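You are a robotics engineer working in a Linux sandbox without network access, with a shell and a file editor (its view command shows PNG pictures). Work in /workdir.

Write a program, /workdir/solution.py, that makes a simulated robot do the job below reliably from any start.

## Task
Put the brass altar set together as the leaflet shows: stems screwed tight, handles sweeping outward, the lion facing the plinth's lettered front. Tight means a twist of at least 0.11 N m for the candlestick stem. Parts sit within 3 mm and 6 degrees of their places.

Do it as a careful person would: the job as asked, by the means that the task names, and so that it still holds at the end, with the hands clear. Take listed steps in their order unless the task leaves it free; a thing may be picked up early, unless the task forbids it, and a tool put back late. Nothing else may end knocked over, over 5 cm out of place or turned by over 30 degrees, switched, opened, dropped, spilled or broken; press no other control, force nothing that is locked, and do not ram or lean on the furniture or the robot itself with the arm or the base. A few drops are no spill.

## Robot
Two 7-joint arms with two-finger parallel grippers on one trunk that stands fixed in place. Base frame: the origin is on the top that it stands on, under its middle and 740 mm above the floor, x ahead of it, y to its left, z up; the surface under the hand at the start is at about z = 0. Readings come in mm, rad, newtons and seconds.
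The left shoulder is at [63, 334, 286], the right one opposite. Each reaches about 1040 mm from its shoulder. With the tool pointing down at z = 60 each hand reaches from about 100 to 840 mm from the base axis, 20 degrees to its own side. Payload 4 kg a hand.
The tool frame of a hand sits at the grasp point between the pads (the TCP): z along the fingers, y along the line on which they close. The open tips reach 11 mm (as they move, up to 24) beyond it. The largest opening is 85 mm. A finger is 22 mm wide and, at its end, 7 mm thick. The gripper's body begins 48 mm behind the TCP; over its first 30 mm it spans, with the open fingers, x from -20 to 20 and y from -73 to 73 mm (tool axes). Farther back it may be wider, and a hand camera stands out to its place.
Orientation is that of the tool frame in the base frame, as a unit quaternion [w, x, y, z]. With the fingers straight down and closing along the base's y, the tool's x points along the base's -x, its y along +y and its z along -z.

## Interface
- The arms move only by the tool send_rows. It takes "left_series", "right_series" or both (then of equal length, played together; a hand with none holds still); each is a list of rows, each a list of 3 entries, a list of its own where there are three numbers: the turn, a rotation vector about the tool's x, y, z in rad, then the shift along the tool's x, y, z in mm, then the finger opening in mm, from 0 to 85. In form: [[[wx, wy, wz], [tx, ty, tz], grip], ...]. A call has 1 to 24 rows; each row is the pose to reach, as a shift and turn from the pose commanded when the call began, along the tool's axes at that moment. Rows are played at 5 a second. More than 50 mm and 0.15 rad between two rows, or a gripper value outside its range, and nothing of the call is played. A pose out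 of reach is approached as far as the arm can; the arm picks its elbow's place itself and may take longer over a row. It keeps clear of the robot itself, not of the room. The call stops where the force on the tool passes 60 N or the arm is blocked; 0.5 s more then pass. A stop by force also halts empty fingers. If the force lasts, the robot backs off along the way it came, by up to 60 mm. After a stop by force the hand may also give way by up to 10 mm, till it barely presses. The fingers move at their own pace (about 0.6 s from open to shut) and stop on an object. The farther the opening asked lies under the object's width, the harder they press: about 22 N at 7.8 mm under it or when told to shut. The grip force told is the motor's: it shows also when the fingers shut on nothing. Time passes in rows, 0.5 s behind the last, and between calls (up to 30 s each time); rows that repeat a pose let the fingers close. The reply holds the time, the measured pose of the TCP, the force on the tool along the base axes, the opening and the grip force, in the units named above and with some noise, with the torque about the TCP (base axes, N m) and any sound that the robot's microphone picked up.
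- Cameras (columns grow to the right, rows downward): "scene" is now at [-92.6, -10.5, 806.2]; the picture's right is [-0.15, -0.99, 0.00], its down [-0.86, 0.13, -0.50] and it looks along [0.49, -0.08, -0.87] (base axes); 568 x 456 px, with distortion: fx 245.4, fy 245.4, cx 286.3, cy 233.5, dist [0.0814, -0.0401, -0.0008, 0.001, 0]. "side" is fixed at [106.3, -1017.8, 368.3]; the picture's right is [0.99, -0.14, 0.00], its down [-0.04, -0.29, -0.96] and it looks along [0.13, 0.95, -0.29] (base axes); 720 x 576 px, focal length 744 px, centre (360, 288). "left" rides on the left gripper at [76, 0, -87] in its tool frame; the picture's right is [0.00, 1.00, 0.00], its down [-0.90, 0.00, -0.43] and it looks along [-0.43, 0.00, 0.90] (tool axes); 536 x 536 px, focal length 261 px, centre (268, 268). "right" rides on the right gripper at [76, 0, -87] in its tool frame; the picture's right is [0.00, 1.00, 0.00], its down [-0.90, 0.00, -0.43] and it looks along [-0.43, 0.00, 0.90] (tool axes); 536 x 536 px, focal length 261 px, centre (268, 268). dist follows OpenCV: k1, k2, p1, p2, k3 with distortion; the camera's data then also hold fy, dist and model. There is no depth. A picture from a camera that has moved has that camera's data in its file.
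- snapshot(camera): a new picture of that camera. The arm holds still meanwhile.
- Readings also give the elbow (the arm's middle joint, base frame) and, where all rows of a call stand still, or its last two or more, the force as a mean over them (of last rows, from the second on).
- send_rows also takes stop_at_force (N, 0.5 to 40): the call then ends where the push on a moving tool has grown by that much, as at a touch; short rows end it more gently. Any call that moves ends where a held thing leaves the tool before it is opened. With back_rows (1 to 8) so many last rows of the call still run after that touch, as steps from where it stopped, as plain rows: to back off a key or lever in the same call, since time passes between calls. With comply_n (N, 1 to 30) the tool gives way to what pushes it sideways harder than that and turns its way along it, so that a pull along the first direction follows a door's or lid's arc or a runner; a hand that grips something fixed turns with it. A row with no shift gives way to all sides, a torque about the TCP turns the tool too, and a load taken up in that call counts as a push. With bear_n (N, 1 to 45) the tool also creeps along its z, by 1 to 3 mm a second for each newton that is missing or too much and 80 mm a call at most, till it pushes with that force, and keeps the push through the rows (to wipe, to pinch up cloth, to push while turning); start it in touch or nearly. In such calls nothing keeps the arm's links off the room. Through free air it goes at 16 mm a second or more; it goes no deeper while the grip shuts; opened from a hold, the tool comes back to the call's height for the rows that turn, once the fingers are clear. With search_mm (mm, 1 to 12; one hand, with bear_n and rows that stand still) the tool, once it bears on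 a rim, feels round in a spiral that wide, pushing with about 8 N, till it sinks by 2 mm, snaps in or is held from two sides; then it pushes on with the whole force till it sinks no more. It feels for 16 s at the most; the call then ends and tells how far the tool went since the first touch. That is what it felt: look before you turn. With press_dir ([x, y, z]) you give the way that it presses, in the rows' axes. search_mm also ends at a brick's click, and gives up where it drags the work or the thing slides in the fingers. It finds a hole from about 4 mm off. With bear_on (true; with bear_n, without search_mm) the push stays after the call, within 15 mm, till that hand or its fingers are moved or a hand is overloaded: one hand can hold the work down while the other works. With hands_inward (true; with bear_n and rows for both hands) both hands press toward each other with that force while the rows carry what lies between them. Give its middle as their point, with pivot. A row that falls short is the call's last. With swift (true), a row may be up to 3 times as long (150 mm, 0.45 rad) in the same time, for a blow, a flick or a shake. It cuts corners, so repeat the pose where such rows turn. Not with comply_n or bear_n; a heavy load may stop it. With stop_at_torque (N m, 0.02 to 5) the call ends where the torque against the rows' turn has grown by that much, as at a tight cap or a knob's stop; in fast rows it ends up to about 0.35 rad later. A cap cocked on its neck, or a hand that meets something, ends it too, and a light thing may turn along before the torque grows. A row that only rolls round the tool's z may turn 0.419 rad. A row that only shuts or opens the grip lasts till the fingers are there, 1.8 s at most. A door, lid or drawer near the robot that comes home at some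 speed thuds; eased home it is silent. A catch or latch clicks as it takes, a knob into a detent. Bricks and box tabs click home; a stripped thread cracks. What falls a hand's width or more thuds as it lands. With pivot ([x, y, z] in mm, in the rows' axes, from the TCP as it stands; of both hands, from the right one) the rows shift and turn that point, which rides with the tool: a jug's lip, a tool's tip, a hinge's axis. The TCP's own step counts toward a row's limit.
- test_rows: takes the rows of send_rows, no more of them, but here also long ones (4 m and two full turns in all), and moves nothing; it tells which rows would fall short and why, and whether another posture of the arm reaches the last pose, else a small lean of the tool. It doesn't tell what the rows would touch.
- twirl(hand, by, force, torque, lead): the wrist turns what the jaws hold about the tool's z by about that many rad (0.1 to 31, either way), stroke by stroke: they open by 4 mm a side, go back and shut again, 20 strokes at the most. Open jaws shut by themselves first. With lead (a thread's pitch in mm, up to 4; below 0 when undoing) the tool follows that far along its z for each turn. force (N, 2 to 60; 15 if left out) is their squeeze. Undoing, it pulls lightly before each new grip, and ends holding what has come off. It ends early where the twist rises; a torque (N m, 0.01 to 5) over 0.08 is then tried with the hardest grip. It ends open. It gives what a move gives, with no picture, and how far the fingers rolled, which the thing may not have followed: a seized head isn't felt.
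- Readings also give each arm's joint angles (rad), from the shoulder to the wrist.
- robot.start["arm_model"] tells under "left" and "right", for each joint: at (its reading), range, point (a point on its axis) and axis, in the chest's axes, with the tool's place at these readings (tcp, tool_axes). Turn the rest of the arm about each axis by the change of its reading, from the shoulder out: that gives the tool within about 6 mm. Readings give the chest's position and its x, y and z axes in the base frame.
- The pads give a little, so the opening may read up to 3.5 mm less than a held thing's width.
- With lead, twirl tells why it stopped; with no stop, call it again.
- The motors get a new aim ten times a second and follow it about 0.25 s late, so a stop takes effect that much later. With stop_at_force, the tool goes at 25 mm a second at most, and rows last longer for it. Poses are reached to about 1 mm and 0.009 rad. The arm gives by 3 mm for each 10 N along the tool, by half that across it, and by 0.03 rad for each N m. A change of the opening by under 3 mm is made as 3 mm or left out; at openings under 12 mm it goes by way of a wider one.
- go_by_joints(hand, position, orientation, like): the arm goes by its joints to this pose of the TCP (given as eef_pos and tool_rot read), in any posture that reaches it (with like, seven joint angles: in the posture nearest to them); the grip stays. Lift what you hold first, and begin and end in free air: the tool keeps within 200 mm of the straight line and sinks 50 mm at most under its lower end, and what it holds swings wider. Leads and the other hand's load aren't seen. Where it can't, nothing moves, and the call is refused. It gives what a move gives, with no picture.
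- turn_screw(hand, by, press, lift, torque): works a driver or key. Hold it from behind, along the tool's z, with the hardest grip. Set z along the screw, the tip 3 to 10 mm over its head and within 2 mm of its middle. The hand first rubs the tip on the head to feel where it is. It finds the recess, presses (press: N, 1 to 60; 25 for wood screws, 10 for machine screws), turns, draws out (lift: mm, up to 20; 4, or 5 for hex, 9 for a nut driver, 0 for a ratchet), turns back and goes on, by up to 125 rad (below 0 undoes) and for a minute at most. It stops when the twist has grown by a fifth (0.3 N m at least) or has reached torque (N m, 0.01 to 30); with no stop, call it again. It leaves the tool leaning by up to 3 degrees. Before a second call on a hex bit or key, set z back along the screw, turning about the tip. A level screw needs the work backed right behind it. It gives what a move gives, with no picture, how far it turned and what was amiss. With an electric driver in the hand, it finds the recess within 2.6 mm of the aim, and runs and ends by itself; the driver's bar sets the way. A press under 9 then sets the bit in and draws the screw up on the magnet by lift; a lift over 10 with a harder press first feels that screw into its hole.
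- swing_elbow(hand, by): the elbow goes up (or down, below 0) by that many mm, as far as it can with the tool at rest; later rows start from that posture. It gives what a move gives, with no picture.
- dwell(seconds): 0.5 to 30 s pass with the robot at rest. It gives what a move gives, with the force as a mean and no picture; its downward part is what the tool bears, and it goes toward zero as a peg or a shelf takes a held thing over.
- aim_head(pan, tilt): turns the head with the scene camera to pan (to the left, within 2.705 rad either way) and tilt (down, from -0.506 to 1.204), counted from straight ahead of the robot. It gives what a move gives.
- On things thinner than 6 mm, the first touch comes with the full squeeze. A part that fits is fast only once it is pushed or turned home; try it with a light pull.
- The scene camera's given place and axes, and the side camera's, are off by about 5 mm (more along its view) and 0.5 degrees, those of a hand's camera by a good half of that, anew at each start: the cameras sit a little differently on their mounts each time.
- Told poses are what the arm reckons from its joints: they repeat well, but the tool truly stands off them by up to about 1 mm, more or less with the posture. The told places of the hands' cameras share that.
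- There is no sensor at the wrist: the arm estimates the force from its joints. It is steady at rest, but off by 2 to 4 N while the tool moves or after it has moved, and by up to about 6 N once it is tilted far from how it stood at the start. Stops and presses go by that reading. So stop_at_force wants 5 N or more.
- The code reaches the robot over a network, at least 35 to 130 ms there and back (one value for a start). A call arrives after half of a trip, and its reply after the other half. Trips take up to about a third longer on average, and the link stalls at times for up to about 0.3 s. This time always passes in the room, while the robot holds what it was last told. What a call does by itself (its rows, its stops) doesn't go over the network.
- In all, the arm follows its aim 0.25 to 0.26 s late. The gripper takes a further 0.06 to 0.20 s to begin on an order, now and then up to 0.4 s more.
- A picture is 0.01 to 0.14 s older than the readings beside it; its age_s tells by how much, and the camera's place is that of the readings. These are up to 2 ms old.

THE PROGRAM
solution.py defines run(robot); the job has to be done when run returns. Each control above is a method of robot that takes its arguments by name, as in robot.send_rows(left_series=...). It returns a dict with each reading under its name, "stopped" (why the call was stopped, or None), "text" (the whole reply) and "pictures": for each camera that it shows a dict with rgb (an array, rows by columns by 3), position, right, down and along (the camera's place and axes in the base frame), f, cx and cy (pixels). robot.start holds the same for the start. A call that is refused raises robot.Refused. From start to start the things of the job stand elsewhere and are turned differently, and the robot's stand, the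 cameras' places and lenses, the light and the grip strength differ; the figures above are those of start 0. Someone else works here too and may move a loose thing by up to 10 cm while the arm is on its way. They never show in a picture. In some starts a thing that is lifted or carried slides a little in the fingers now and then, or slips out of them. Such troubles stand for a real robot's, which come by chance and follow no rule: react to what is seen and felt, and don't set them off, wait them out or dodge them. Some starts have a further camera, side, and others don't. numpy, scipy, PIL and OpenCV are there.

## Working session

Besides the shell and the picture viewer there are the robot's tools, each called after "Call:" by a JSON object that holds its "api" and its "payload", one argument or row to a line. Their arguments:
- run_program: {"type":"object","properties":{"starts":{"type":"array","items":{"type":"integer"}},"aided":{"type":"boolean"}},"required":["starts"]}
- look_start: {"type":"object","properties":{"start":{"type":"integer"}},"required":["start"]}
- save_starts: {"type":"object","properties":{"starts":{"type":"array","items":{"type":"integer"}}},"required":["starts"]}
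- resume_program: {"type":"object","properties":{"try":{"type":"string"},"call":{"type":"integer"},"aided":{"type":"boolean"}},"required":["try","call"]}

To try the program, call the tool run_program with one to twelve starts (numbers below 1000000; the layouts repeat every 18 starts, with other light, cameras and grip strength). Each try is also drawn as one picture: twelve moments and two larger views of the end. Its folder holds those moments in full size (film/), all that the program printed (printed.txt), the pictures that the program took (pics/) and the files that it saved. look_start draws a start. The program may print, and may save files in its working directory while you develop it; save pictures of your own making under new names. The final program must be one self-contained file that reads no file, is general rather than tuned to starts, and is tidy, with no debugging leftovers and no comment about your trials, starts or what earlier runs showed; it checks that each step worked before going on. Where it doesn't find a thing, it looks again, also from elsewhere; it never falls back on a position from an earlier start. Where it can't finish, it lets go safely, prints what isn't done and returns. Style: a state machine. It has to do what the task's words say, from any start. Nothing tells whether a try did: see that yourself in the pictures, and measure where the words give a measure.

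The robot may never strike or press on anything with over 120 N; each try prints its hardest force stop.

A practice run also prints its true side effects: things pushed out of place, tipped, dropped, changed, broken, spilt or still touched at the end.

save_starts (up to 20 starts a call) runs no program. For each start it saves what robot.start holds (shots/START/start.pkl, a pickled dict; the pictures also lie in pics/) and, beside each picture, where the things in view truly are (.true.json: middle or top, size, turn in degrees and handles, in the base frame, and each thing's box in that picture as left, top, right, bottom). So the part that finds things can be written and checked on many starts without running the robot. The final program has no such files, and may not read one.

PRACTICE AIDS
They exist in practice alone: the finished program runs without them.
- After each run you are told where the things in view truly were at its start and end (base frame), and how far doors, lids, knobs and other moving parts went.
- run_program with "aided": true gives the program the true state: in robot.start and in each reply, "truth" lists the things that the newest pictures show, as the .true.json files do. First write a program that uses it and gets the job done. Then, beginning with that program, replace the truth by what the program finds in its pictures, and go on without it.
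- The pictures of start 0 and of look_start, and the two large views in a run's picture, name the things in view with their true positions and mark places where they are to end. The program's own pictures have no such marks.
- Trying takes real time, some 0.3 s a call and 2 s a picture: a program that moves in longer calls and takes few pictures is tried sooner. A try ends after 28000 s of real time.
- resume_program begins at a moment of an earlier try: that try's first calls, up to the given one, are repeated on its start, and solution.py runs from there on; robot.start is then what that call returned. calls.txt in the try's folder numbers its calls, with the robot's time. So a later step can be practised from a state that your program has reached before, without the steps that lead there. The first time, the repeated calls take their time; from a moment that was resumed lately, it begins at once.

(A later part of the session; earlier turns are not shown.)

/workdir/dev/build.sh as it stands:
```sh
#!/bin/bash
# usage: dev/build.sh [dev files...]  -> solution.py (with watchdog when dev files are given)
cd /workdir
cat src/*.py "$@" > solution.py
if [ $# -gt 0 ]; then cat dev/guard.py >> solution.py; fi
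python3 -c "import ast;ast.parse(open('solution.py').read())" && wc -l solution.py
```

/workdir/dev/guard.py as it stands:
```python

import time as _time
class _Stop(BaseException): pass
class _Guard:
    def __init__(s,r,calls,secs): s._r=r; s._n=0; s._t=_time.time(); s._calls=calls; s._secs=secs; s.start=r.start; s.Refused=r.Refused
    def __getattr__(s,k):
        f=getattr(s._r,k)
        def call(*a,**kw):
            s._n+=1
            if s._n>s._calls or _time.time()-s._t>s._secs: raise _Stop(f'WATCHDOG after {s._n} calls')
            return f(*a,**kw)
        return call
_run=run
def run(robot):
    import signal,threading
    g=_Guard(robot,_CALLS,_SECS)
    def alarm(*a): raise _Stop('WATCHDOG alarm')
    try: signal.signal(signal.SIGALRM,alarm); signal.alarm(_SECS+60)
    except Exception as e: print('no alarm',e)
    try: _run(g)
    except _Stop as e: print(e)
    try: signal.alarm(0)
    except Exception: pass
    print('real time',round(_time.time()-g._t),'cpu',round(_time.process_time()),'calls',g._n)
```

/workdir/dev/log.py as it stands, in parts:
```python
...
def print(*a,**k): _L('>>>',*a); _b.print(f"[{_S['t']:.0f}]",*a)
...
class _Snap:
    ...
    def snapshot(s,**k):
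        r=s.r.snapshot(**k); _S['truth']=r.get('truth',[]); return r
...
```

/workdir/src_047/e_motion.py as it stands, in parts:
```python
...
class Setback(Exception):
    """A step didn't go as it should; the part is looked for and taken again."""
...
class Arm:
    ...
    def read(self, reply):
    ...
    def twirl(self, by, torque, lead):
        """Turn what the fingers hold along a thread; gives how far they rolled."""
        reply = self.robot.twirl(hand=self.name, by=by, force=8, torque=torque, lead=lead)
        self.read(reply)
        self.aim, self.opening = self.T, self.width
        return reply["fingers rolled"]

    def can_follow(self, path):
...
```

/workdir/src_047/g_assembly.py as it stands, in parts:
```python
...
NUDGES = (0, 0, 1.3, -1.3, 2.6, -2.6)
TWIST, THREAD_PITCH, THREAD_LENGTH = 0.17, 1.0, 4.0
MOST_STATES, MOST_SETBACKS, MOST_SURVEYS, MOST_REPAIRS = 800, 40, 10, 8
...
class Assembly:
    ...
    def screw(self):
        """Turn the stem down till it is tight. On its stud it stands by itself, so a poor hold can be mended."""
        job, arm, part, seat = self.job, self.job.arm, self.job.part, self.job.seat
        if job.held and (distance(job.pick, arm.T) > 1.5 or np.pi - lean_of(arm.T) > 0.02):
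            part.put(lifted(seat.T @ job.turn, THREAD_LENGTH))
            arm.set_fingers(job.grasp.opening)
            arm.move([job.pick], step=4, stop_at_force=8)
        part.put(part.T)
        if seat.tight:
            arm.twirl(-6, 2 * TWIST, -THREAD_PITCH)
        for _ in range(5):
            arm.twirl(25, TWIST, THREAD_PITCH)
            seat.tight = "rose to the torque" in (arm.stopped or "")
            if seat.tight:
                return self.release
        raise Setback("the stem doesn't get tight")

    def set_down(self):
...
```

View /workdir/v/ends047.png

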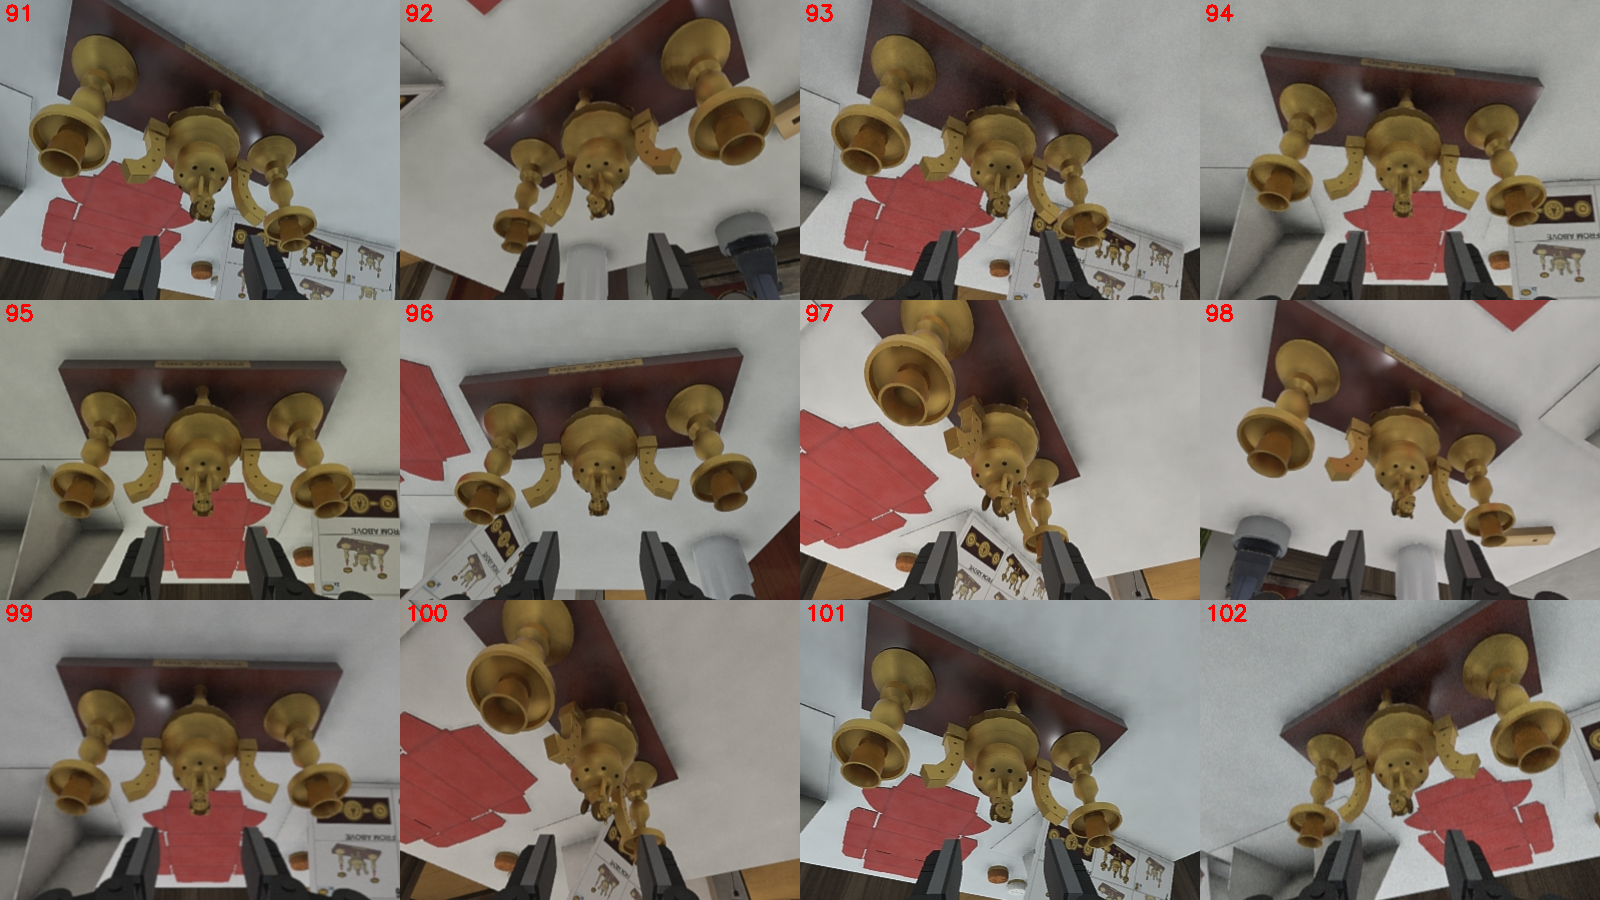

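```bash
cd /workdir && grep -H twirl runs/047_start{92,96,99}/calls.txt; cat > solution.py <<'EOF'
import numpy as np
def run(robot):
    s = robot.start
    print(s["text"][-400:] if "text" in s else s.keys(), s.get("stopped"))
    h = min(("left", "right"), key=lambda h: s[f"{h}_eef_pos"][2])
    def rows(roll, n, g=0):
        return robot.send_rows(**{f"{h}_series": [[[0, 0, roll], [0, 0, 0], g]] * n})
    r = rows(0, 6)
    base = robot.dwell(seconds=1)[f"{h}_torque"][2]
    print("base", base, r[f"{h}_gripper_width"], r[f"{h}_grip_force"])
    for sign in (1, -1):
        out = []
        for i in range(10 if sign > 0 else 30):
            r = rows(0.012 * sign, 4)
            out.append((round(r[f"{h}_torque"][2] - base, 3), round(r[f"{h}_joint angles"][6], 3)))
        print(sign, out)
EOF
```

```text
runs/047_start92/calls.txt:276 560.8 s twirl
runs/047_start92/calls.txt:277 610.6 s twirl
runs/047_start92/calls.txt:312 726.4 s twirl
runs/047_start92/calls.txt:313 774.1 s twirl
runs/047_start96/calls.txt:386 788.3 s twirl
runs/047_start96/calls.txt:387 836.9 s twirl
runs/047_start96/calls.txt:526 1186.5 s twirl
runs/047_start96/calls.txt:527 1235.4 s twirl
runs/047_start99/calls.txt:597 1107.3 s twirl
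runs/047_start99/calls.txt:598 1155.6 s twirl
runs/047_start99/calls.txt:680 1372.9 s twirl
runs/047_start99/calls.txt:681 1421.9 s twirl
```

Call:
{"api": "resume_program", "payload": {
  "try": "047_start91",
  "call": 305,
  "aided": true
}}

```text
start 91: the program ran to its end; ended at 720 s after 42 calls; force stops 0; side effects: br stem1 is still touched; picture: runs/048_start91/film.png
truly, at the start (base frame, mm): altar plinth middle [368.0, 109.0, 31.0], turned -90.0 degrees; brass urn middle [369.0, -136.0, 51.0], turned -72.0 degrees; urn handle middle [300.0, -263.0, 45.0], turned -73.0 degrees; urn handle middle [319.0, -325.0, 45.0], turned -73.0 degrees; lion lid middle [263.0, -57.0, 32.0], turned -178.0 degrees; drip pan middle [201.0, 64.0, 7.0], turned 33.0 degrees; candle socket middle [267.0, 236.0, 16.0], turned 77.0 degrees; drip pan middle [273.0, 592.0, 7.0], turned -147.0 degrees; candle socket middle [272.0, 326.0, 16.0], turned -45.0 degrees; candlestick stem middle [274.0, 402.0, 14.0], turned -27.0 degrees; candlestick stem middle [386.0, -275.0, 45.0], turned -67.0 degrees; gift box leaflet middle [551.0, -280.0, 133.0], turned 90.0 degrees; altar set leaflet middle [576.0, 477.0, 133.0], turned -81.0 degrees; handle stand middle [310.0, -294.0, 10.0], turned -73.0 degrees; red gift box left lid wing middle [595.0, 6.0, 2.0], turned to 0.0 degrees (shut 90.0, open 0.0); red gift box right lid wing middle [595.0, 194.0, 2.0], turned to 0.0 degrees (shut 90.0, open 0.0)
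truly, at the end (base frame, mm): altar plinth middle [368.0, 109.0, 31.0], turned -90.0 degrees; brass urn middle [367.0, 109.0, 65.0], turned -90.0 degrees; urn handle middle [368.0, 165.0, 117.0], turned 90.0 degrees; urn handle middle [367.0, 53.0, 117.0], turned -91.0 degrees; lion lid middle [367.0, 109.0, 140.0], turned -91.0 degrees; drip pan middle [201.0, 64.0, 7.0], turned 33.0 degrees; candle socket middle [267.0, 236.0, 16.0], turned 77.0 degrees; drip pan middle [273.0, 592.0, 7.0], turned -147.0 degrees; candle socket middle [272.0, 326.0, 16.0], turned -45.0 degrees; candlestick stem middle [274.0, 402.0, 14.0], turned -27.0 degrees; candlestick stem middle [367.0, -1.0, 98.0], turned -54.0 degrees; red gift box lid flap middle [530.0, 100.0, 2.0], turned to -0.0 degrees (shut 90.0, open 0.0); red gift box left lid wing middle [595.0, 6.0, 2.0], turned to 0.0 degrees (shut 90.0, open 0.0); red gift box lid middle [597.0, 100.0, 2.0], turned to -0.0 degrees (shut 90.0, open 0.0); handle stand middle [310.0, -294.0, 10.0], turned -73.0 degrees; red gift box right lid wing middle [595.0, 194.0, 2.0], turned to 0.0 degrees (shut 90.0, open 0.0)
truly, parts that move: red gift box left lid wing turns from 90 (shut) to 0 (open) degrees: 0 at the start, 0 to 0 on the way, 0 at the end; red gift box right lid wing turns from 90 (shut) to 0 (open) degrees: 0 at the start, 0 to 0 on the way, 0 at the end; red gift box lid flap turns from 90 (shut) to 0 (open) degrees: -0 at the start, -0 to -0 on the way, -0 at the end; red gift box right back ear turns from 90 (shut) to 0 (open) degrees: 0 at the start, 0 to 0 on the way, 0 at the end; red gift box lid turns from 90 (shut) to 0 (open) degrees: -0 at the start, -0 to -0 on the way, -0 at the end; red gift box back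 wall turns from 90 (shut) to 0 (open) degrees: -0 at the start, -0 to -0 on the way, -0 at the end; red gift box left back ear turns from 90 (shut) to 0 (open) degrees: 0 at the start, 0 to 0 on the way, 0 at the end
: [-0.2, -0.27, 0.07]
right_gripper_width: 33.2
right_grip_force: 0.1
right_joint angles: [1.182, 0.548, 0.534, 1.782, -0.349, 0.894, -1.429]
right_elbow: [150.0, -127.0, 643.0]
chest position: [-0.1, -0.2, 285.9]
chest axes: [[1.0, 0.0, 0.0], [0.0, 1.0, 0.0], [0.0, 0.0, 1.0]]
head pan, tilt: [0.002, 1.0]
fingers rolled: 8.308
strokes: 5
stopped: the twist at the wrist rose to the torque asked for the twist at the wrist rose to the torque asked for
base 0.08 21.2 27.7
1 [(0.24, -1.431), (0.41, -1.438), (0.28, -1.454), (0.25, -1.461), (0.23, -1.475), (0.18, -1.484), (0.14, -1.496), (0.18, -1.503), (0.18, -1.52), (0.21, -1.527)]
-1 [(-0.03, -1.527), (-0.25, -1.522), (-0.27, -1.51), (-0.28, -1.497), (-0.26, -1.487), (-0.24, -1.48), (-0.31, -1.464), (-0.33, -1.459), (-0.23, -1.442), (-0.28, -1.436), (-0.31, -1.426), (-0.25, -1.415), (-0.28, -1.408), (-0.3, -1.398), (-0.29, -1.388), (-0.28, -1.377), (-0.33, -1.367), (-0.33, -1.356), (-0.29, -1.346), (-0.38, -1.333), (-0.39, -1.33), (-0.33, -1.319), (-0.27, -1.307), (-0.26, -1.295), (-0.2, -1.285), (-0.23, -1.274), (-0.24, -1.264), (-0.24, -1.257), (-0.26, -1.244), (-0.25, -1.237)]
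```

```bash
cd /workdir && cat > solution.py <<'EOF'
import numpy as np
def run(robot):
    s = robot.start
    h = min(("left", "right"), key=lambda h: s[f"{h}_eef_pos"][2])
    j0 = s[f"{h}_joint angles"][6]
    def rows(roll, n, g):
        return robot.send_rows(**{f"{h}_series": [[[0, 0, roll], [0, 0, 0], g]] * n})
    def sweep(name, step, count, g):
        out = []
        for i in range(count):
            r = rows(step, 4, g)
            out.append(f"{r[f'{h}_joint angles'][6] - j0:.2f}:{r[f'{h}_torque'][2]:.2f}")
        print(name, " ".join(out))
    sweep("free+", 0.02, 6, 33.2)
    sweep("free-", -0.02, 12, 33.2)
    sweep("free+", 0.02, 6, 33.2)
    rows(0, 6, 0)
    sweep("held- fine", -0.015, 8, 0)
    sweep("held-", -0.08, 20, 0)
    sweep("held+", 0.08, 24, 0)
EOF
```

```text
(no output)
```

Call:
{"api": "resume_program", "payload": {
  "try": "047_start91",
  "call": 305,
  "aided": true
}}

```text
start 91: the program ran to its end; ended at 771 s after 77 calls; force stops 0; side effects: br stem1 is still touched; picture: runs/049_start91/film.png
truly, at the start (base frame, mm): altar plinth middle [368.0, 109.0, 31.0], turned -90.0 degrees; brass urn middle [369.0, -136.0, 51.0], turned -72.0 degrees; urn handle middle [300.0, -263.0, 45.0], turned -73.0 degrees; urn handle middle [319.0, -325.0, 45.0], turned -73.0 degrees; lion lid middle [263.0, -57.0, 32.0], turned -178.0 degrees; drip pan middle [201.0, 64.0, 7.0], turned 33.0 degrees; candle socket middle [267.0, 236.0, 16.0], turned 77.0 degrees; drip pan middle [273.0, 592.0, 7.0], turned -147.0 degrees; candle socket middle [272.0, 326.0, 16.0], turned -45.0 degrees; candlestick stem middle [274.0, 402.0, 14.0], turned -27.0 degrees; candlestick stem middle [386.0, -275.0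, 45.0], turned -67.0 degrees; gift box leaflet middle [551.0, -280.0, 133.0], turned 90.0 degrees; altar set leaflet middle [576.0, 477.0, 133.0], turned -81.0 degrees; handle stand middle [310.0, -294.0, 10.0], turned -73.0 degrees; red gift box left lid wing middle [595.0, 6.0, 2.0], turned to 0.0 degrees (shut 90.0, open 0.0); red gift box right lid wing middle [595.0, 194.0, 2.0], turned to 0.0 degrees (shut 90.0, open 0.0)
truly, at the end (base frame, mm): altar plinth middle [368.0, 109.0, 31.0], turned -90.0 degrees; brass urn middle [367.0, 109.0, 65.0], turned -90.0 degrees; urn handle middle [368.0, 165.0, 117.0], turned 90.0 degrees; urn handle middle [367.0, 53.0, 117.0], turned -91.0 degrees; lion lid middle [367.0, 109.0, 140.0], turned -91.0 degrees; drip pan middle [201.0, 64.0, 7.0], turned 33.0 degrees; candle socket middle [267.0, 236.0, 16.0], turned 77.0 degrees; drip pan middle [273.0, 592.0, 7.0], turned -147.0 degrees; candle socket middle [272.0, 326.0, 16.0], turned -45.0 degrees; candlestick stem middle [274.0, 402.0, 14.0], turned -27.0 degrees; candlestick stem middle [367.0, -1.0, 97.0], turned -65.0 degrees; red gift box lid flap middle [530.0, 100.0, 2.0], turned to -0.0 degrees (shut 90.0, open 0.0); red gift box left lid wing middle [595.0, 6.0, 2.0], turned to 0.0 degrees (shut 90.0, open 0.0); red gift box lid middle [597.0, 100.0, 2.0], turned to -0.0 degrees (shut 90.0, open 0.0); handle stand middle [310.0, -294.0, 10.0], turned -73.0 degrees; red gift box right lid wing middle [595.0, 194.0, 2.0], turned to 0.0 degrees (shut 90.0, open 0.0)
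truly, parts that move: red gift box left lid wing turns from 90 (shut) to 0 (open) degrees: 0 at the start, 0 to 0 on the way, 0 at the end; red gift box right lid wing turns from 90 (shut) to 0 (open) degrees: 0 at the start, 0 to 0 on the way, 0 at the end; red gift box lid flap turns from 90 (shut) to 0 (open) degrees: -0 at the start, -0 to -0 on the way, -0 at the end; red gift box lid turns from 90 (shut) to 0 (open) degrees: -0 at the start, -0 to -0 on the way, -0 at the end
free+ -0.02:0.07 -0.03:0.07 -0.05:0.01 -0.06:0.07 -0.09:-0.11 -0.10:-0.19
free- -0.09:-0.17 -0.07:-0.11 -0.05:-0.13 -0.04:-0.07 -0.02:0.00 -0.00:-0.02 0.01:-0.12 0.03:-0.19 0.05:-0.06 0.07:0.02 0.08:-0.08 0.10:-0.17
free+ 0.08:-0.19 0.07:-0.08 0.05:-0.15 0.03:-0.11 0.02:-0.08 -0.00:-0.05
held- fine 0.01:-0.20 0.02:-0.17 0.03:-0.21 0.04:-0.25 0.05:-0.24 0.06:-0.24 0.08:-0.23 0.09:-0.27
held- 0.16:-0.16 0.23:-0.07 0.29:-0.13 0.36:0.02 0.43:-0.04 0.50:-0.05 0.56:-0.18 0.63:-0.15 0.69:-0.15 0.76:-0.16 0.83:-0.20 0.90:-0.11 0.96:-0.09 1.03:-0.25 1.09:-0.07 1.16:-0.20 1.22:-0.18 1.29:-0.27 1.38:-0.17 1.45:-0.08
held+ 1.38:-0.08 1.31:-0.04 1.24:-0.10 1.17:-0.11 1.11:-0.22 1.03:-0.16 0.97:-0.06 0.90:-0.07 0.83:0.08 0.77:-0.21 0.69:-0.13 0.63:-0.11 0.56:-0.24 0.49:-0.21 0.43:-0.14 0.36:-0.10 0.29:-0.06 0.23:0.06 0.16:0.10 0.10:0.04 0.03:-0.09 -0.04:0.11 -0.11:0.08 -0.18:0.12
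```

```bash
cd /workdir && python3 - <<'EOF'
import glob,json
f=sorted(glob.glob('shots/0/**/*.true.json',recursive=True))[0]
print(open(f).read()[:700])
EOF
cat > solution.py <<'EOF'
import numpy as np
def run(robot):
    s = robot.start
    h = min(("left", "right"), key=lambda h: s[f"{h}_eef_pos"][2])
    def stem():
        t = robot.snapshot(camera=h)["truth"]
        t = t["things"] if isinstance(t, dict) and "things" in t else t
        t = list(t.values()) if isinstance(t, dict) else t
        return [{k: v for k, v in x.items() if k not in ("box", "size", "name")} for x in t if "stem" in str(x)][-1:]
    print(stem())
    for tq in (0.03, 0.05, 0.08, 0.11, 0.14, 0.17, 0.2, 0.25, 0.3, 0.4, 0.5, 0.7, 1.0):
        r = robot.twirl(hand=h, by=12, force=8, torque=tq, lead=1)
        print(tq, r["fingers rolled"], r["strokes"], r["stopped"], [k for k in r if "sound" in k or "hear" in k], r.get("sound"), stem())
EOF
```

```text
{"time_s": 0.0, "things": [{"name": "altar plinth", "centre": [359.0, -72.0, 31.0], "size": [300.0, 110.0, 61.0], "yaw": -99.0, "tilt": 0, "foot_top_z": [0.0, 61.0], "box": [103, 0, 377, 120]}, {"name": "brass urn", "centre": [384.0, -323.0, 51.0], "size": [118.0, 84.0, 102.0], "yaw": 82.0, "tilt": 0, "foot_top_z": [0.0, 102.0], "box": [0, 11, 64, 107]}, {"name": "urn handle", "centre": [201.0, -356.0, 45.0], "size": [34.0, 12.0, 72.0], "yaw": -85.0, "tilt": 0, "foot_top_z": [9.0, 81.0]}, {"name": "urn handle", "centre": [207.0, -421.0, 45.0], "size": [34.0, 12.0, 72.0], "yaw": -85.0, "tilt": 0, "foot_top_z": [9.0, 81.0]}, {"name": "lion lid", "centre": [251.0, -515.0, 32.0], "size": [53.0, 
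```

Call:
{"api": "resume_program", "payload": {
  "try": "047_start91",
  "call": 304,
  "aided": true
}}

```text
start 91: the program ran to its end; ended at 938 s after 27 calls; force stops 0; side effects: none; picture: runs/050_start91/film.png
truly, at the start (base frame, mm): altar plinth middle [368.0, 109.0, 31.0], turned -90.0 degrees; brass urn middle [369.0, -136.0, 51.0], turned -72.0 degrees; urn handle middle [300.0, -263.0, 45.0], turned -73.0 degrees; urn handle middle [319.0, -325.0, 45.0], turned -73.0 degrees; lion lid middle [263.0, -57.0, 32.0], turned -178.0 degrees; drip pan middle [201.0, 64.0, 7.0], turned 33.0 degrees; candle socket middle [267.0, 236.0, 16.0], turned 77.0 degrees; drip pan middle [273.0, 592.0, 7.0], turned -147.0 degrees; candle socket middle [272.0, 326.0, 16.0], turned -45.0 degrees; candlestick stem middle [274.0, 402.0, 14.0], turned -27.0 degrees; candlestick stem middle [386.0, -275.0, 45.0], turned -67.0 degrees; gift box leaflet middle [551.0, -280.0, 133.0], turned 90.0 degrees; altar set leaflet middle [576.0, 477.0, 133.0], turned -81.0 degrees; handle stand middle [310.0, -294.0, 10.0], turned -73.0 degrees; red gift box left lid wing middle [595.0, 6.0, 2.0], turned to 0.0 degrees (shut 90.0, open 0.0); red gift box right lid wing middle [595.0, 194.0, 2.0], turned to 0.0 degrees (shut 90.0, open 0.0)
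truly, at the end (base frame, mm): altar plinth middle [368.0, 109.0, 31.0], turned -90.0 degrees; brass urn middle [367.0, 109.0, 65.0], turned -90.0 degrees; urn handle middle [368.0, 165.0, 117.0], turned 90.0 degrees; urn handle middle [367.0, 53.0, 117.0], turned -91.0 degrees; lion lid middle [367.0, 109.0, 140.0], turned -91.0 degrees; drip pan middle [201.0, 64.0, 7.0], turned 33.0 degrees; candle socket middle [267.0, 236.0, 16.0], turned 77.0 degrees; drip pan middle [273.0, 592.0, 7.0], turned -147.0 degrees; candle socket middle [272.0, 326.0, 16.0], turned -45.0 degrees; candlestick stem middle [274.0, 402.0, 14.0], turned -27.0 degrees; candlestick stem middle [367.0, -1.0, 97.0], turned -62.0 degrees; red gift box lid flap middle [530.0, 100.0, 2.0], turned to -0.0 degrees (shut 90.0, open 0.0); red gift box left lid wing middle [595.0, 6.0, 2.0], turned to 0.0 degrees (shut 90.0, open 0.0); red gift box lid middle [597.0, 100.0, 2.0], turned to -0.0 degrees (shut 90.0, open 0.0); handle stand middle [310.0, -294.0, 10.0], turned -73.0 degrees; red gift box right lid wing middle [595.0, 194.0, 2.0], turned to 0.0 degrees (shut 90.0, open 0.0)
truly, parts that move: red gift box left lid wing turns from 90 (shut) to 0 (open) degrees: 0 at the start, 0 to 0 on the way, 0 at the end; red gift box right lid wing turns from 90 (shut) to 0 (open) degrees: 0 at the start, 0 to 0 on the way, 0 at the end; red gift box lid flap turns from 90 (shut) to 0 (open) degrees: -0 at the start, -0 to -0 on the way, -0 at the end; red gift box right back ear turns from 90 (shut) to 0 (open) degrees: 0 at the start, 0 to 0 on the way, 0 at the end; red gift box lid turns from 90 (shut) to 0 (open) degrees: -0 at the start, -0 to -0 on the way, -0 at the end; red gift box back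 wall turns from 90 (shut) to 0 (open) degrees: -0 at the start, -0 to -0 on the way, -0 at the end; red gift box left back ear turns from 90 (shut) to 0 (open) degrees: 0 at the start, 0 to 0 on the way, 0 at the end
[{'centre': [367.0, -1.0, 99.0], 'yaw': 64.0, 'tilt': 0, 'foot_top_z': [54.0, 144.0]}]
0.03 1.431 3 the twist at the wrist rose to the torque asked for [] None [{'centre': [367.0, -1.0, 99.0], 'yaw': -19.0, 'tilt': 0, 'foot_top_z': [53.0, 144.0]}]
0.05 6.44 6 the twist at the wrist rose to the torque asked for [] None [{'centre': [367.0, -1.0, 98.0], 'yaw': -45.0, 'tilt': 0, 'foot_top_z': [52.0, 143.0]}]
0.08 0.035 2 the twist at the wrist rose to the torque asked for [] None [{'centre': [367.0, -1.0, 98.0], 'yaw': -51.0, 'tilt': 0, 'foot_top_z': [52.0, 143.0]}]
0.11 0.017 2 the twist at the wrist rose to the torque asked for [] None [{'centre': [367.0, -1.0, 98.0], 'yaw': -55.0, 'tilt': 0, 'foot_top_z': [52.0, 143.0]}]
0.14 0.017 2 the twist at the wrist rose to the torque asked for [] None [{'centre': [367.0, -1.0, 98.0], 'yaw': -58.0, 'tilt': 0, 'foot_top_z': [52.0, 143.0]}]
0.17 0.035 2 the twist at the wrist rose to the torque asked for [] None [{'centre': [367.0, -1.0, 97.0], 'yaw': -61.0, 'tilt': 0, 'foot_top_z': [52.0, 143.0]}]
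0.2 0.035 2 the twist at the wrist rose to the torque asked for [] None [{'centre': [367.0, -1.0, 97.0], 'yaw': -64.0, 'tilt': 0, 'foot_top_z': [52.0, 143.0]}]
0.25 0.035 2 the twist at the wrist rose to the torque asked for [] None [{'centre': [367.0, -1.0, 97.0], 'yaw': -65.0, 'tilt': 0, 'foot_top_z': [52.0, 143.0]}]
0.3 0.017 2 the twist at the wrist rose to the torque asked for [] None [{'centre': [367.0, -1.0, 97.0], 'yaw': -65.0, 'tilt': 0, 'foot_top_z': [52.0, 143.0]}]
0.4 3.543 5 the twist at the wrist rose to the torque asked for [] None [{'centre': [367.0, -1.0, 97.0], 'yaw': -65.0, 'tilt': 0, 'foot_top_z': [52.0, 143.0]}]
0.5 12.008 5 None [] None [{'centre': [367.0, -1.0, 97.0], 'yaw': -65.0, 'tilt': 0, 'foot_top_z': [52.0, 143.0]}]
0.7 2.217 5 it turns too hard, or the strokes slip, at about 0.41 N m [] None [{'centre': [367.0, -1.0, 97.0], 'yaw': -64.0, 'tilt': 0, 'foot_top_z': [52.0, 143.0]}]
1.0 2.269 5 it turns too hard, or the strokes slip, at about 0.44 N m [] None [{'centre': [367.0, -1.0, 97.0], 'yaw': -62.0, 'tilt': 0, 'foot_top_z': [52.0, 143.0]}]
```

```bash
cd /workdir; cat > solution.py <<'EOF'
import numpy as np
def run(robot):
    s = robot.start
    h = min(("left", "right"), key=lambda h: s[f"{h}_eef_pos"][2])
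    def stem():
        t = robot.snapshot(camera=h)["truth"]
        t = t["things"] if isinstance(t, dict) and "things" in t else t
        t = list(t.values()) if isinstance(t, dict) else t
        return [(x["centre"], x["yaw"]) for x in t if "stem" in x["name"]]
    print(s["fingers rolled"], s["strokes"], stem())
    for tq in (0.17, 0.25, 0.3):
        r = robot.twirl(hand=h, by=12, force=8, torque=tq, lead=1)
        print(tq, r["fingers rolled"], r["strokes"], r["stopped"], stem())
EOF
```

```text
(no output)
```

Call:
{"api": "resume_program", "payload": {
  "try": "047_start91",
  "call": 386,
  "aided": true
}}

```text
start 91: the program ran to its end; ended at 956 s after 7 calls; force stops 0; side effects: none; picture: runs/051_start91/film.png
truly, at the start (base frame, mm): altar plinth middle [368.0, 109.0, 31.0], turned -90.0 degrees; brass urn middle [369.0, -136.0, 51.0], turned -72.0 degrees; urn handle middle [300.0, -263.0, 45.0], turned -73.0 degrees; urn handle middle [319.0, -325.0, 45.0], turned -73.0 degrees; lion lid middle [263.0, -57.0, 32.0], turned -178.0 degrees; drip pan middle [201.0, 64.0, 7.0], turned 33.0 degrees; candle socket middle [267.0, 236.0, 16.0], turned 77.0 degrees; drip pan middle [273.0, 592.0, 7.0], turned -147.0 degrees; candle socket middle [272.0, 326.0, 16.0], turned -45.0 degrees; candlestick stem middle [274.0, 402.0, 14.0], turned -27.0 degrees; candlestick stem middle [386.0, -275.0, 45.0], turned -67.0 degrees; gift box leaflet middle [551.0, -280.0, 133.0], turned 90.0 degrees; altar set leaflet middle [576.0, 477.0, 133.0], turned -81.0 degrees; handle stand middle [310.0, -294.0, 10.0], turned -73.0 degrees; red gift box left lid wing middle [595.0, 6.0, 2.0], turned to 0.0 degrees (shut 90.0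, open 0.0); red gift box right lid wing middle [595.0, 194.0, 2.0], turned to 0.0 degrees (shut 90.0, open 0.0)
truly, at the end (base frame, mm): altar plinth middle [368.0, 109.0, 31.0], turned -90.0 degrees; brass urn middle [368.0, 109.0, 65.0], turned -90.0 degrees; urn handle middle [368.0, 165.0, 117.0], turned 90.0 degrees; urn handle middle [367.0, 53.0, 117.0], turned -91.0 degrees; lion lid middle [367.0, 109.0, 140.0], turned -91.0 degrees; drip pan middle [201.0, 64.0, 7.0], turned 33.0 degrees; candle socket middle [267.0, 236.0, 16.0], turned 77.0 degrees; drip pan middle [273.0, 592.0, 7.0], turned -147.0 degrees; candle socket middle [272.0, 326.0, 16.0], turned -45.0 degrees; candlestick stem middle [369.0, 219.0, 97.0], turned 60.0 degrees; candlestick stem middle [367.0, -1.0, 97.0], turned -65.0 degrees; red gift box lid flap middle [530.0, 100.0, 2.0], turned to -0.0 degrees (shut 90.0, open 0.0); red gift box right lid wing middle [595.0, 194.0, 2.0], turned to 0.0 degrees (shut 90.0, open 0.0); red gift box lid middle [597.0, 100.0, 2.0], turned to -0.0 degrees (shut 90.0, open 0.0); altar set leaflet middle [576.0, 477.0, 133.0], turned -81.0 degrees; red gift box right back ear middle [670.0, 207.0, 2.0], turned to 0.0 degrees (shut 90.0, open 0.0)
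truly, parts that move: red gift box left lid wing turns from 90 (shut) to 0 (open) degrees: 0 at the start, 0 to 0 on the way, 0 at the end; red gift box right lid wing turns from 90 (shut) to 0 (open) degrees: 0 at the start, 0 to 0 on the way, 0 at the end; red gift box lid flap turns from 90 (shut) to 0 (open) degrees: -0 at the start, -0 to -0 on the way, -0 at the end; red gift box lid turns from 90 (shut) to 0 (open) degrees: -0 at the start, -0 to -0 on the way, -0 at the end; red gift box right back ear turns from 90 (shut) to 0 (open) degrees: 0 at the start, 0 to 0 on the way, 0 at the end
7.871 5 [([369.0, 219.0, 98.0], 69.0), ([367.0, -1.0, 97.0], -65.0)]
0.17 0.035 2 the twist at the wrist rose to the torque asked for [([369.0, 219.0, 97.0], 63.0), ([367.0, -1.0, 97.0], -65.0)]
0.25 0.035 2 the twist at the wrist rose to the torque asked for [([369.0, 219.0, 97.0], 60.0), ([367.0, -1.0, 97.0], -65.0)]
0.3 0.017 2 the twist at the wrist rose to the torque asked for [([369.0, 219.0, 97.0], 60.0), ([367.0, -1.0, 97.0], -65.0)]
```

Call:
{"api": "resume_program", "payload": {
  "try": "047_start92",
  "call": 277,
  "aided": true
}}

```text
start 92: the program ran to its end; ended at 643 s after 7 calls; force stops 0; side effects: none; picture: runs/052_start92/film.png
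truly, at the start (base frame, mm): altar plinth middle [373.0, 111.0, 31.0], turned 96.0 degrees; brass urn middle [379.0, -145.0, 51.0], turned -70.0 degrees; urn handle middle [251.0, -95.0, 45.0], turned -76.0 degrees; urn handle middle [267.0, -157.0, 45.0], turned -76.0 degrees; lion lid middle [195.0, 60.0, 32.0], turned -110.0 degrees; drip pan middle [422.0, 388.0, 7.0], turned -176.0 degrees; candle socket middle [342.0, 302.0, 16.0], turned 22.0 degrees; drip pan middle [243.0, 540.0, 7.0], turned 173.0 degrees; candle socket middle [287.0, 463.0, 16.0], turned 166.0 degrees; candlestick stem middle [197.0, 287.0, 45.0], turned -74.0 degrees; candlestick stem middle [347.0, -264.0, 45.0], turned -72.0 degrees; altar set leaflet middle [577.0, 464.0, 133.0], turned -89.0 degrees; gift box leaflet middle [551.0, -280.0, 133.0], turned 90.0 degrees; red gift box left lid wing middle [595.0, 5.0, 2.0], turned to 0.0 degrees (shut 90.0, open 0.0); handle stand middle [259.0, -126.0, 10.0], turned -76.0 degrees; red gift box lid flap middle [530.0, 100.0, 2.0], turned to -0.0 degrees (shut 90.0, open 0.0)
truly, at the end (base frame, mm): altar plinth middle [373.0, 111.0, 31.0], turned 96.0 degrees; brass urn middle [374.0, 110.0, 65.0], turned 95.0 degrees; urn handle middle [379.0, 55.0, 117.0], turned -84.0 degrees; urn handle middle [369.0, 166.0, 117.0], turned 94.0 degrees; lion lid middle [374.0, 111.0, 140.0], turned 94.0 degrees; drip pan middle [422.0, 388.0, 7.0], turned -176.0 degrees; candle socket middle [342.0, 302.0, 16.0], turned 22.0 degrees; drip pan middle [243.0, 540.0, 7.0], turned 173.0 degrees; candle socket middle [287.0, 463.0, 16.0], turned 166.0 degrees; candlestick stem middle [197.0, 287.0, 45.0], turned -74.0 degrees; candlestick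 stem middle [384.0, 1.0, 97.0], turned -21.0 degrees; handle stand middle [259.0, -126.0, 10.0], turned -76.0 degrees; red gift box lid flap middle [530.0, 100.0, 2.0], turned to -0.0 degrees (shut 90.0, open 0.0); red gift box left lid wing middle [595.0, 5.0, 2.0], turned to 0.0 degrees (shut 90.0, open 0.0); red gift box lid middle [597.0, 100.0, 2.0], turned to -0.0 degrees (shut 90.0, open 0.0); red gift box right lid wing middle [595.0, 194.0, 2.0], turned to 0.0 degrees (shut 90.0, open 0.0)
truly, parts that move: red gift box left lid wing turns from 90 (shut) to 0 (open) degrees: 0 at the start, 0 to 0 on the way, 0 at the end; red gift box lid flap turns from 90 (shut) to 0 (open) degrees: -0 at the start, -0 to -0 on the way, -0 at the end; red gift box right lid wing turns from 90 (shut) to 0 (open) degrees: 0 at the start, 0 to 0 on the way, 0 at the end; red gift box right back ear turns from 90 (shut) to 0 (open) degrees: 0 at the start, 0 to 0 on the way, 0 at the end; red gift box lid turns from 90 (shut) to 0 (open) degrees: -0 at the start, -0 to -0 on the way, -0 at the end; red gift box left back ear turns from 90 (shut) to 0 (open) degrees: 0 at the start, 0 to 0 on the way, 0 at the end; red gift box back wall turns from 90 (shut) to 0 (open) degrees: -0 at the start, -0 to -0 on the way, -0 at the end
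8.308 5 [([197.0, 287.0, 45.0], -74.0), ([384.0, 1.0, 97.0], -16.0)]
0.17 0.035 2 the twist at the wrist rose to the torque asked for [([197.0, 287.0, 45.0], -74.0), ([384.0, 1.0, 97.0], -18.0)]
0.25 0.035 2 the twist at the wrist rose to the torque asked for [([197.0, 287.0, 45.0], -74.0), ([384.0, 1.0, 97.0], -21.0)]
0.3 0.017 2 the twist at the wrist rose to the torque asked for [([197.0, 287.0, 45.0], -74.0), ([384.0, 1.0, 97.0], -21.0)]
```

```bash
cd /workdir && python3 - <<'EOF'
def S(fn,a,b):
    s=open(fn).read(); assert s.count(a)==1,(fn,a,s.count(a)); open(fn,'w').write(s.replace(a,b))
e='src/e_motion.py'; g='src/g_assembly.py'
S(e,'''gives how far they rolled."""
        reply = self.robot.twirl(hand=self.name, by=by, force=8, torque=torque, lead=lead)
        self.read(reply)
        self.aim, self.opening = self.T, self.width
        return reply["fingers rolled"]
''','''tells whether the twist rose to the torque."""
        self.read(self.robot.twirl(hand=self.name, by=by, force=8, torque=torque, lead=lead))
        self.aim, self.opening = self.T, self.width
        return "rose to the torque" in (self.stopped or "")
''')
S(g,'''        for _ in range(5):
            arm.twirl(25, TWIST, THREAD_PITCH)
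            seat.tight = "rose to the torque" in (arm.stopped or "")
            if seat.tight:
                return self.release
        raise Setback("the stem doesn't get tight")
''','''        if not any(arm.twirl(25, TWIST, THREAD_PITCH) for _ in range(5)):
            raise Setback("the stem doesn't get tight")
        # The last pull starts from rest and is harder, unless the pads slip under it.
        seat.tight = any(arm.twirl(1, twist, THREAD_PITCH) for twist in (LAST_TWIST, TWIST))
        return self.release
''')
S(g,"TWIST, THREAD_PITCH, THREAD_LENGTH = 0.17, 1.0, 4.0","TWIST, LAST_TWIST, THREAD_PITCH, THREAD_LENGTH = 0.17, 0.26, 1.0, 4.0")
EOF
grep -n "twirl" src/*.py dev/log.py; cat > solution.py <<'EOF'
import numpy as np
def run(robot):
    s = robot.start
    h = min(("left", "right"), key=lambda h: s[f"{h}_eef_pos"][2])
    def stem():
        t = robot.snapshot(camera=h)["truth"]
        t = t["things"] if isinstance(t, dict) and "things" in t else t
        t = list(t.values()) if isinstance(t, dict) else t
        return [(x["centre"], x["yaw"]) for x in t if "stem" in x["name"]]
    print(s["fingers rolled"], s["strokes"], stem())
    for by, tq in ((1, 0.26), (12, 0.33), (1, 0.17)):
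        r = robot.twirl(hand=h, by=by, force=8, torque=tq, lead=1)
        print(tq, r["fingers rolled"], r["strokes"], r["stopped"], stem())
    print(robot.send_rows(**{f"{h}_series": [[[0, 0, 0], [0, 0, 0], 0]] * 6})[f"{h}_grip_force"])
EOF
grep -o "grip_force[^,]*\|squeeze[ =][0-9.]*" runs/044_start78/log.txt | head -3; sed -n 1,12p runs/044_start78/log.txt | cut -c1-250
```

```text
src/e_motion.py:117:    def twirl(self, by, torque, lead):
src/e_motion.py:119:        self.read(self.robot.twirl(hand=self.name, by=by, force=8, torque=torque, lead=lead))
src/g_assembly.py:424:            arm.twirl(-6, 2 * TWIST, -THREAD_PITCH)
src/g_assembly.py:425:        if not any(arm.twirl(25, TWIST, THREAD_PITCH) for _ in range(5)):
src/g_assembly.py:428:        seat.tight = any(arm.twirl(1, twist, THREAD_PITCH) for twist in (LAST_TWIST, TWIST))
dev/log.py:90:_wrap(Arm,'twirl',after=lambda r,b,self,*a:_L('   twirl',r,'w',self.width,'z',self.T[2,3]))
== survey t=2 call=2 cpu=1
== calibrate t=39 call=16 cpu=1
   elbow [344.  283.  593.1] -> [218.2 224.9 661.8]
   elbow [ 49.  -76.  621.1] -> [ 117. -159.  666.]
   mounts [(array([0.1, 0.3, 1.4]), array([-0.05,  0.07,  0.38])), (array([-1.2, -1.5, -2.8]), array([ 0.07, -0.06, -0.43]))] leaflets [array([585., 375.]), array([ 550., -375.]), array([ 570., -825.])]  | true[0.3 0.2 2.8] yaw 6.0 (6) tilt 0 (0)
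== identify t=122 call=63 cpu=6
   views [1, 2, 3, 4, 5, 6, 7, 8, 9, 10, 11, 12, 13, 14] found [('lid', [267.0, -509.0, 32.0], 0), ('pan', [314.0, 153.0, 5.0], 0), ('socket', [438.0, 127.0, 14.0], 0), ('stem', [320.0, -367.0, 11.0], 91), ('pan', [178.0, 158.0, 5.0], 0), ('socket', 
== choose t=122 call=63 cpu=27
== approach t=122 call=63 cpu=40 urn right lean 0.00 cost 0.0 pt 100 at [ 319. -200.   49.] tilt 0 -> plinth
   #15 locate urn 0.89 moved [0.64 0.07 1.55] [ 0. -0. -0.] | true[-0.4 -0.2  0.5] yaw -81.0 (-81) tilt 0 (0)
   #16 locate urn 0.88 moved [-0.43  0.03 -0.69] [ 0.  -0.  -0.1] | true[ 0.1 -0.2  1.2] yaw -81.0 (-81) tilt 0 (0)
   #17 locate urn 0.87 moved [-0.24 -0.02 -0.34] [-0. -0.  0.] | true[ 0.3 -0.2  1.6] yaw -81.0 (-81) tilt 0 (0)
```

Call:
{"api": "resume_program", "payload": {
  "try": "047_start92",
  "call": 313,
  "aided": true
}}

```text
start 92: the program ran to its end; ended at 814 s after 8 calls; force stops 0; side effects: br stem0 is still touched; picture: runs/053_start92/film.png
truly, at the start (base frame, mm): altar plinth middle [373.0, 111.0, 31.0], turned 96.0 degrees; brass urn middle [379.0, -145.0, 51.0], turned -70.0 degrees; urn handle middle [251.0, -95.0, 45.0], turned -76.0 degrees; urn handle middle [267.0, -157.0, 45.0], turned -76.0 degrees; lion lid middle [195.0, 60.0, 32.0], turned -110.0 degrees; drip pan middle [422.0, 388.0, 7.0], turned -176.0 degrees; candle socket middle [342.0, 302.0, 16.0], turned 22.0 degrees; drip pan middle [243.0, 540.0, 7.0], turned 173.0 degrees; candle socket middle [287.0, 463.0, 16.0], turned 166.0 degrees; candlestick stem middle [197.0, 287.0, 45.0], turned -74.0 degrees; candlestick stem middle [347.0, -264.0, 45.0], turned -72.0 degrees; altar set leaflet middle [577.0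, 464.0, 133.0], turned -89.0 degrees; gift box leaflet middle [551.0, -280.0, 133.0], turned 90.0 degrees; red gift box left lid wing middle [595.0, 5.0, 2.0], turned to 0.0 degrees (shut 90.0, open 0.0); handle stand middle [259.0, -126.0, 10.0], turned -76.0 degrees; red gift box lid flap middle [530.0, 100.0, 2.0], turned to -0.0 degrees (shut 90.0, open 0.0)
truly, at the end (base frame, mm): altar plinth middle [374.0, 111.0, 31.0], turned 96.0 degrees; brass urn middle [374.0, 110.0, 65.0], turned 95.0 degrees; urn handle middle [379.0, 55.0, 117.0], turned -84.0 degrees; urn handle middle [369.0, 166.0, 117.0], turned 94.0 degrees; lion lid middle [374.0, 111.0, 140.0], turned 94.0 degrees; drip pan middle [422.0, 388.0, 7.0], turned -176.0 degrees; candle socket middle [342.0, 302.0, 16.0], turned 22.0 degrees; drip pan middle [243.0, 540.0, 7.0], turned 173.0 degrees; candle socket middle [287.0, 463.0, 16.0], turned 166.0 degrees; candlestick stem middle [363.0, 220.0, 97.0], turned -114.0 degrees; candlestick stem middle [384.0, 1.0, 97.0], turned -16.0 degrees; red gift box lid flap middle [530.0, 100.0, 2.0], turned to -0.0 degrees (shut 90.0, open 0.0); red gift box right lid wing middle [595.0, 194.0, 2.0], turned to 0.0 degrees (shut 90.0, open 0.0); red gift box lid middle [597.0, 100.0, 2.0], turned to -0.0 degrees (shut 90.0, open 0.0); altar set leaflet middle [577.0, 464.0, 133.0], turned -89.0 degrees; red gift box right back ear middle [670.0, 207.0, 2.0], turned to 0.0 degrees (shut 90.0, open 0.0)
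truly, parts that move: red gift box left lid wing turns from 90 (shut) to 0 (open) degrees: 0 at the start, 0 to 0 on the way, 0 at the end; red gift box lid flap turns from 90 (shut) to 0 (open) degrees: -0 at the start, -0 to -0 on the way, -0 at the end; red gift box lid turns from 90 (shut) to 0 (open) degrees: -0 at the start, -0 to -0 on the way, -0 at the end; red gift box left back ear turns from 90 (shut) to 0 (open) degrees: 0 at the start, 0 to 0 on the way, 0 at the end; red gift box right lid wing turns from 90 (shut) to 0 (open) degrees: 0 at the start, 0 to 0 on the way, 0 at the end; red gift box right back ear turns from 90 (shut) to 0 (open) degrees: 0 at the start, 0 to 0 on the way, 0 at the end
7.069 5 [([363.0, 220.0, 98.0], -104.0), ([384.0, 1.0, 97.0], -16.0)]
0.26 0.035 2 the twist at the wrist rose to the torque asked for [([363.0, 220.0, 97.0], -114.0), ([384.0, 1.0, 97.0], -16.0)]
0.33 1.012 2 the twist at the wrist rose to the torque asked for [([363.0, 220.0, 97.0], -114.0), ([384.0, 1.0, 97.0], -16.0)]
0.17 0.0 2 the twist at the wrist rose to the torque asked for [([363.0, 220.0, 97.0], -114.0), ([384.0, 1.0, 97.0], -16.0)]
23.3
```

```bash
cd /workdir && bash dev/build.sh && awk 'length>120' solution.py | wc -l && cp -r src src_054 && md5sum solution.py && sed -n '/def screw/,/def set_down/p' solution.py
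```

```text
2112 solution.py
0
33d328ec1e300d8ebd2bbf7d92706296  solution.py
    def screw(self):
        """Turn the stem down till it is tight. On its stud it stands by itself, so a poor hold can be mended."""
        job, arm, part, seat = self.job, self.job.arm, self.job.part, self.job.seat
        if job.held and (distance(job.pick, arm.T) > 1.5 or np.pi - lean_of(arm.T) > 0.02):
            part.put(lifted(seat.T @ job.turn, THREAD_LENGTH))
            arm.set_fingers(job.grasp.opening)
            arm.move([job.pick], step=4, stop_at_force=8)
        part.put(part.T)
        if seat.tight:
            arm.twirl(-6, 2 * TWIST, -THREAD_PITCH)
        if not any(arm.twirl(25, TWIST, THREAD_PITCH) for _ in range(5)):
            raise Setback("the stem doesn't get tight")
        # The last pull starts from rest and is harder, unless the pads slip under it.
        seat.tight = any(arm.twirl(1, twist, THREAD_PITCH) for twist in (LAST_TWIST, TWIST))
        return self.release

    def set_down(self):
```

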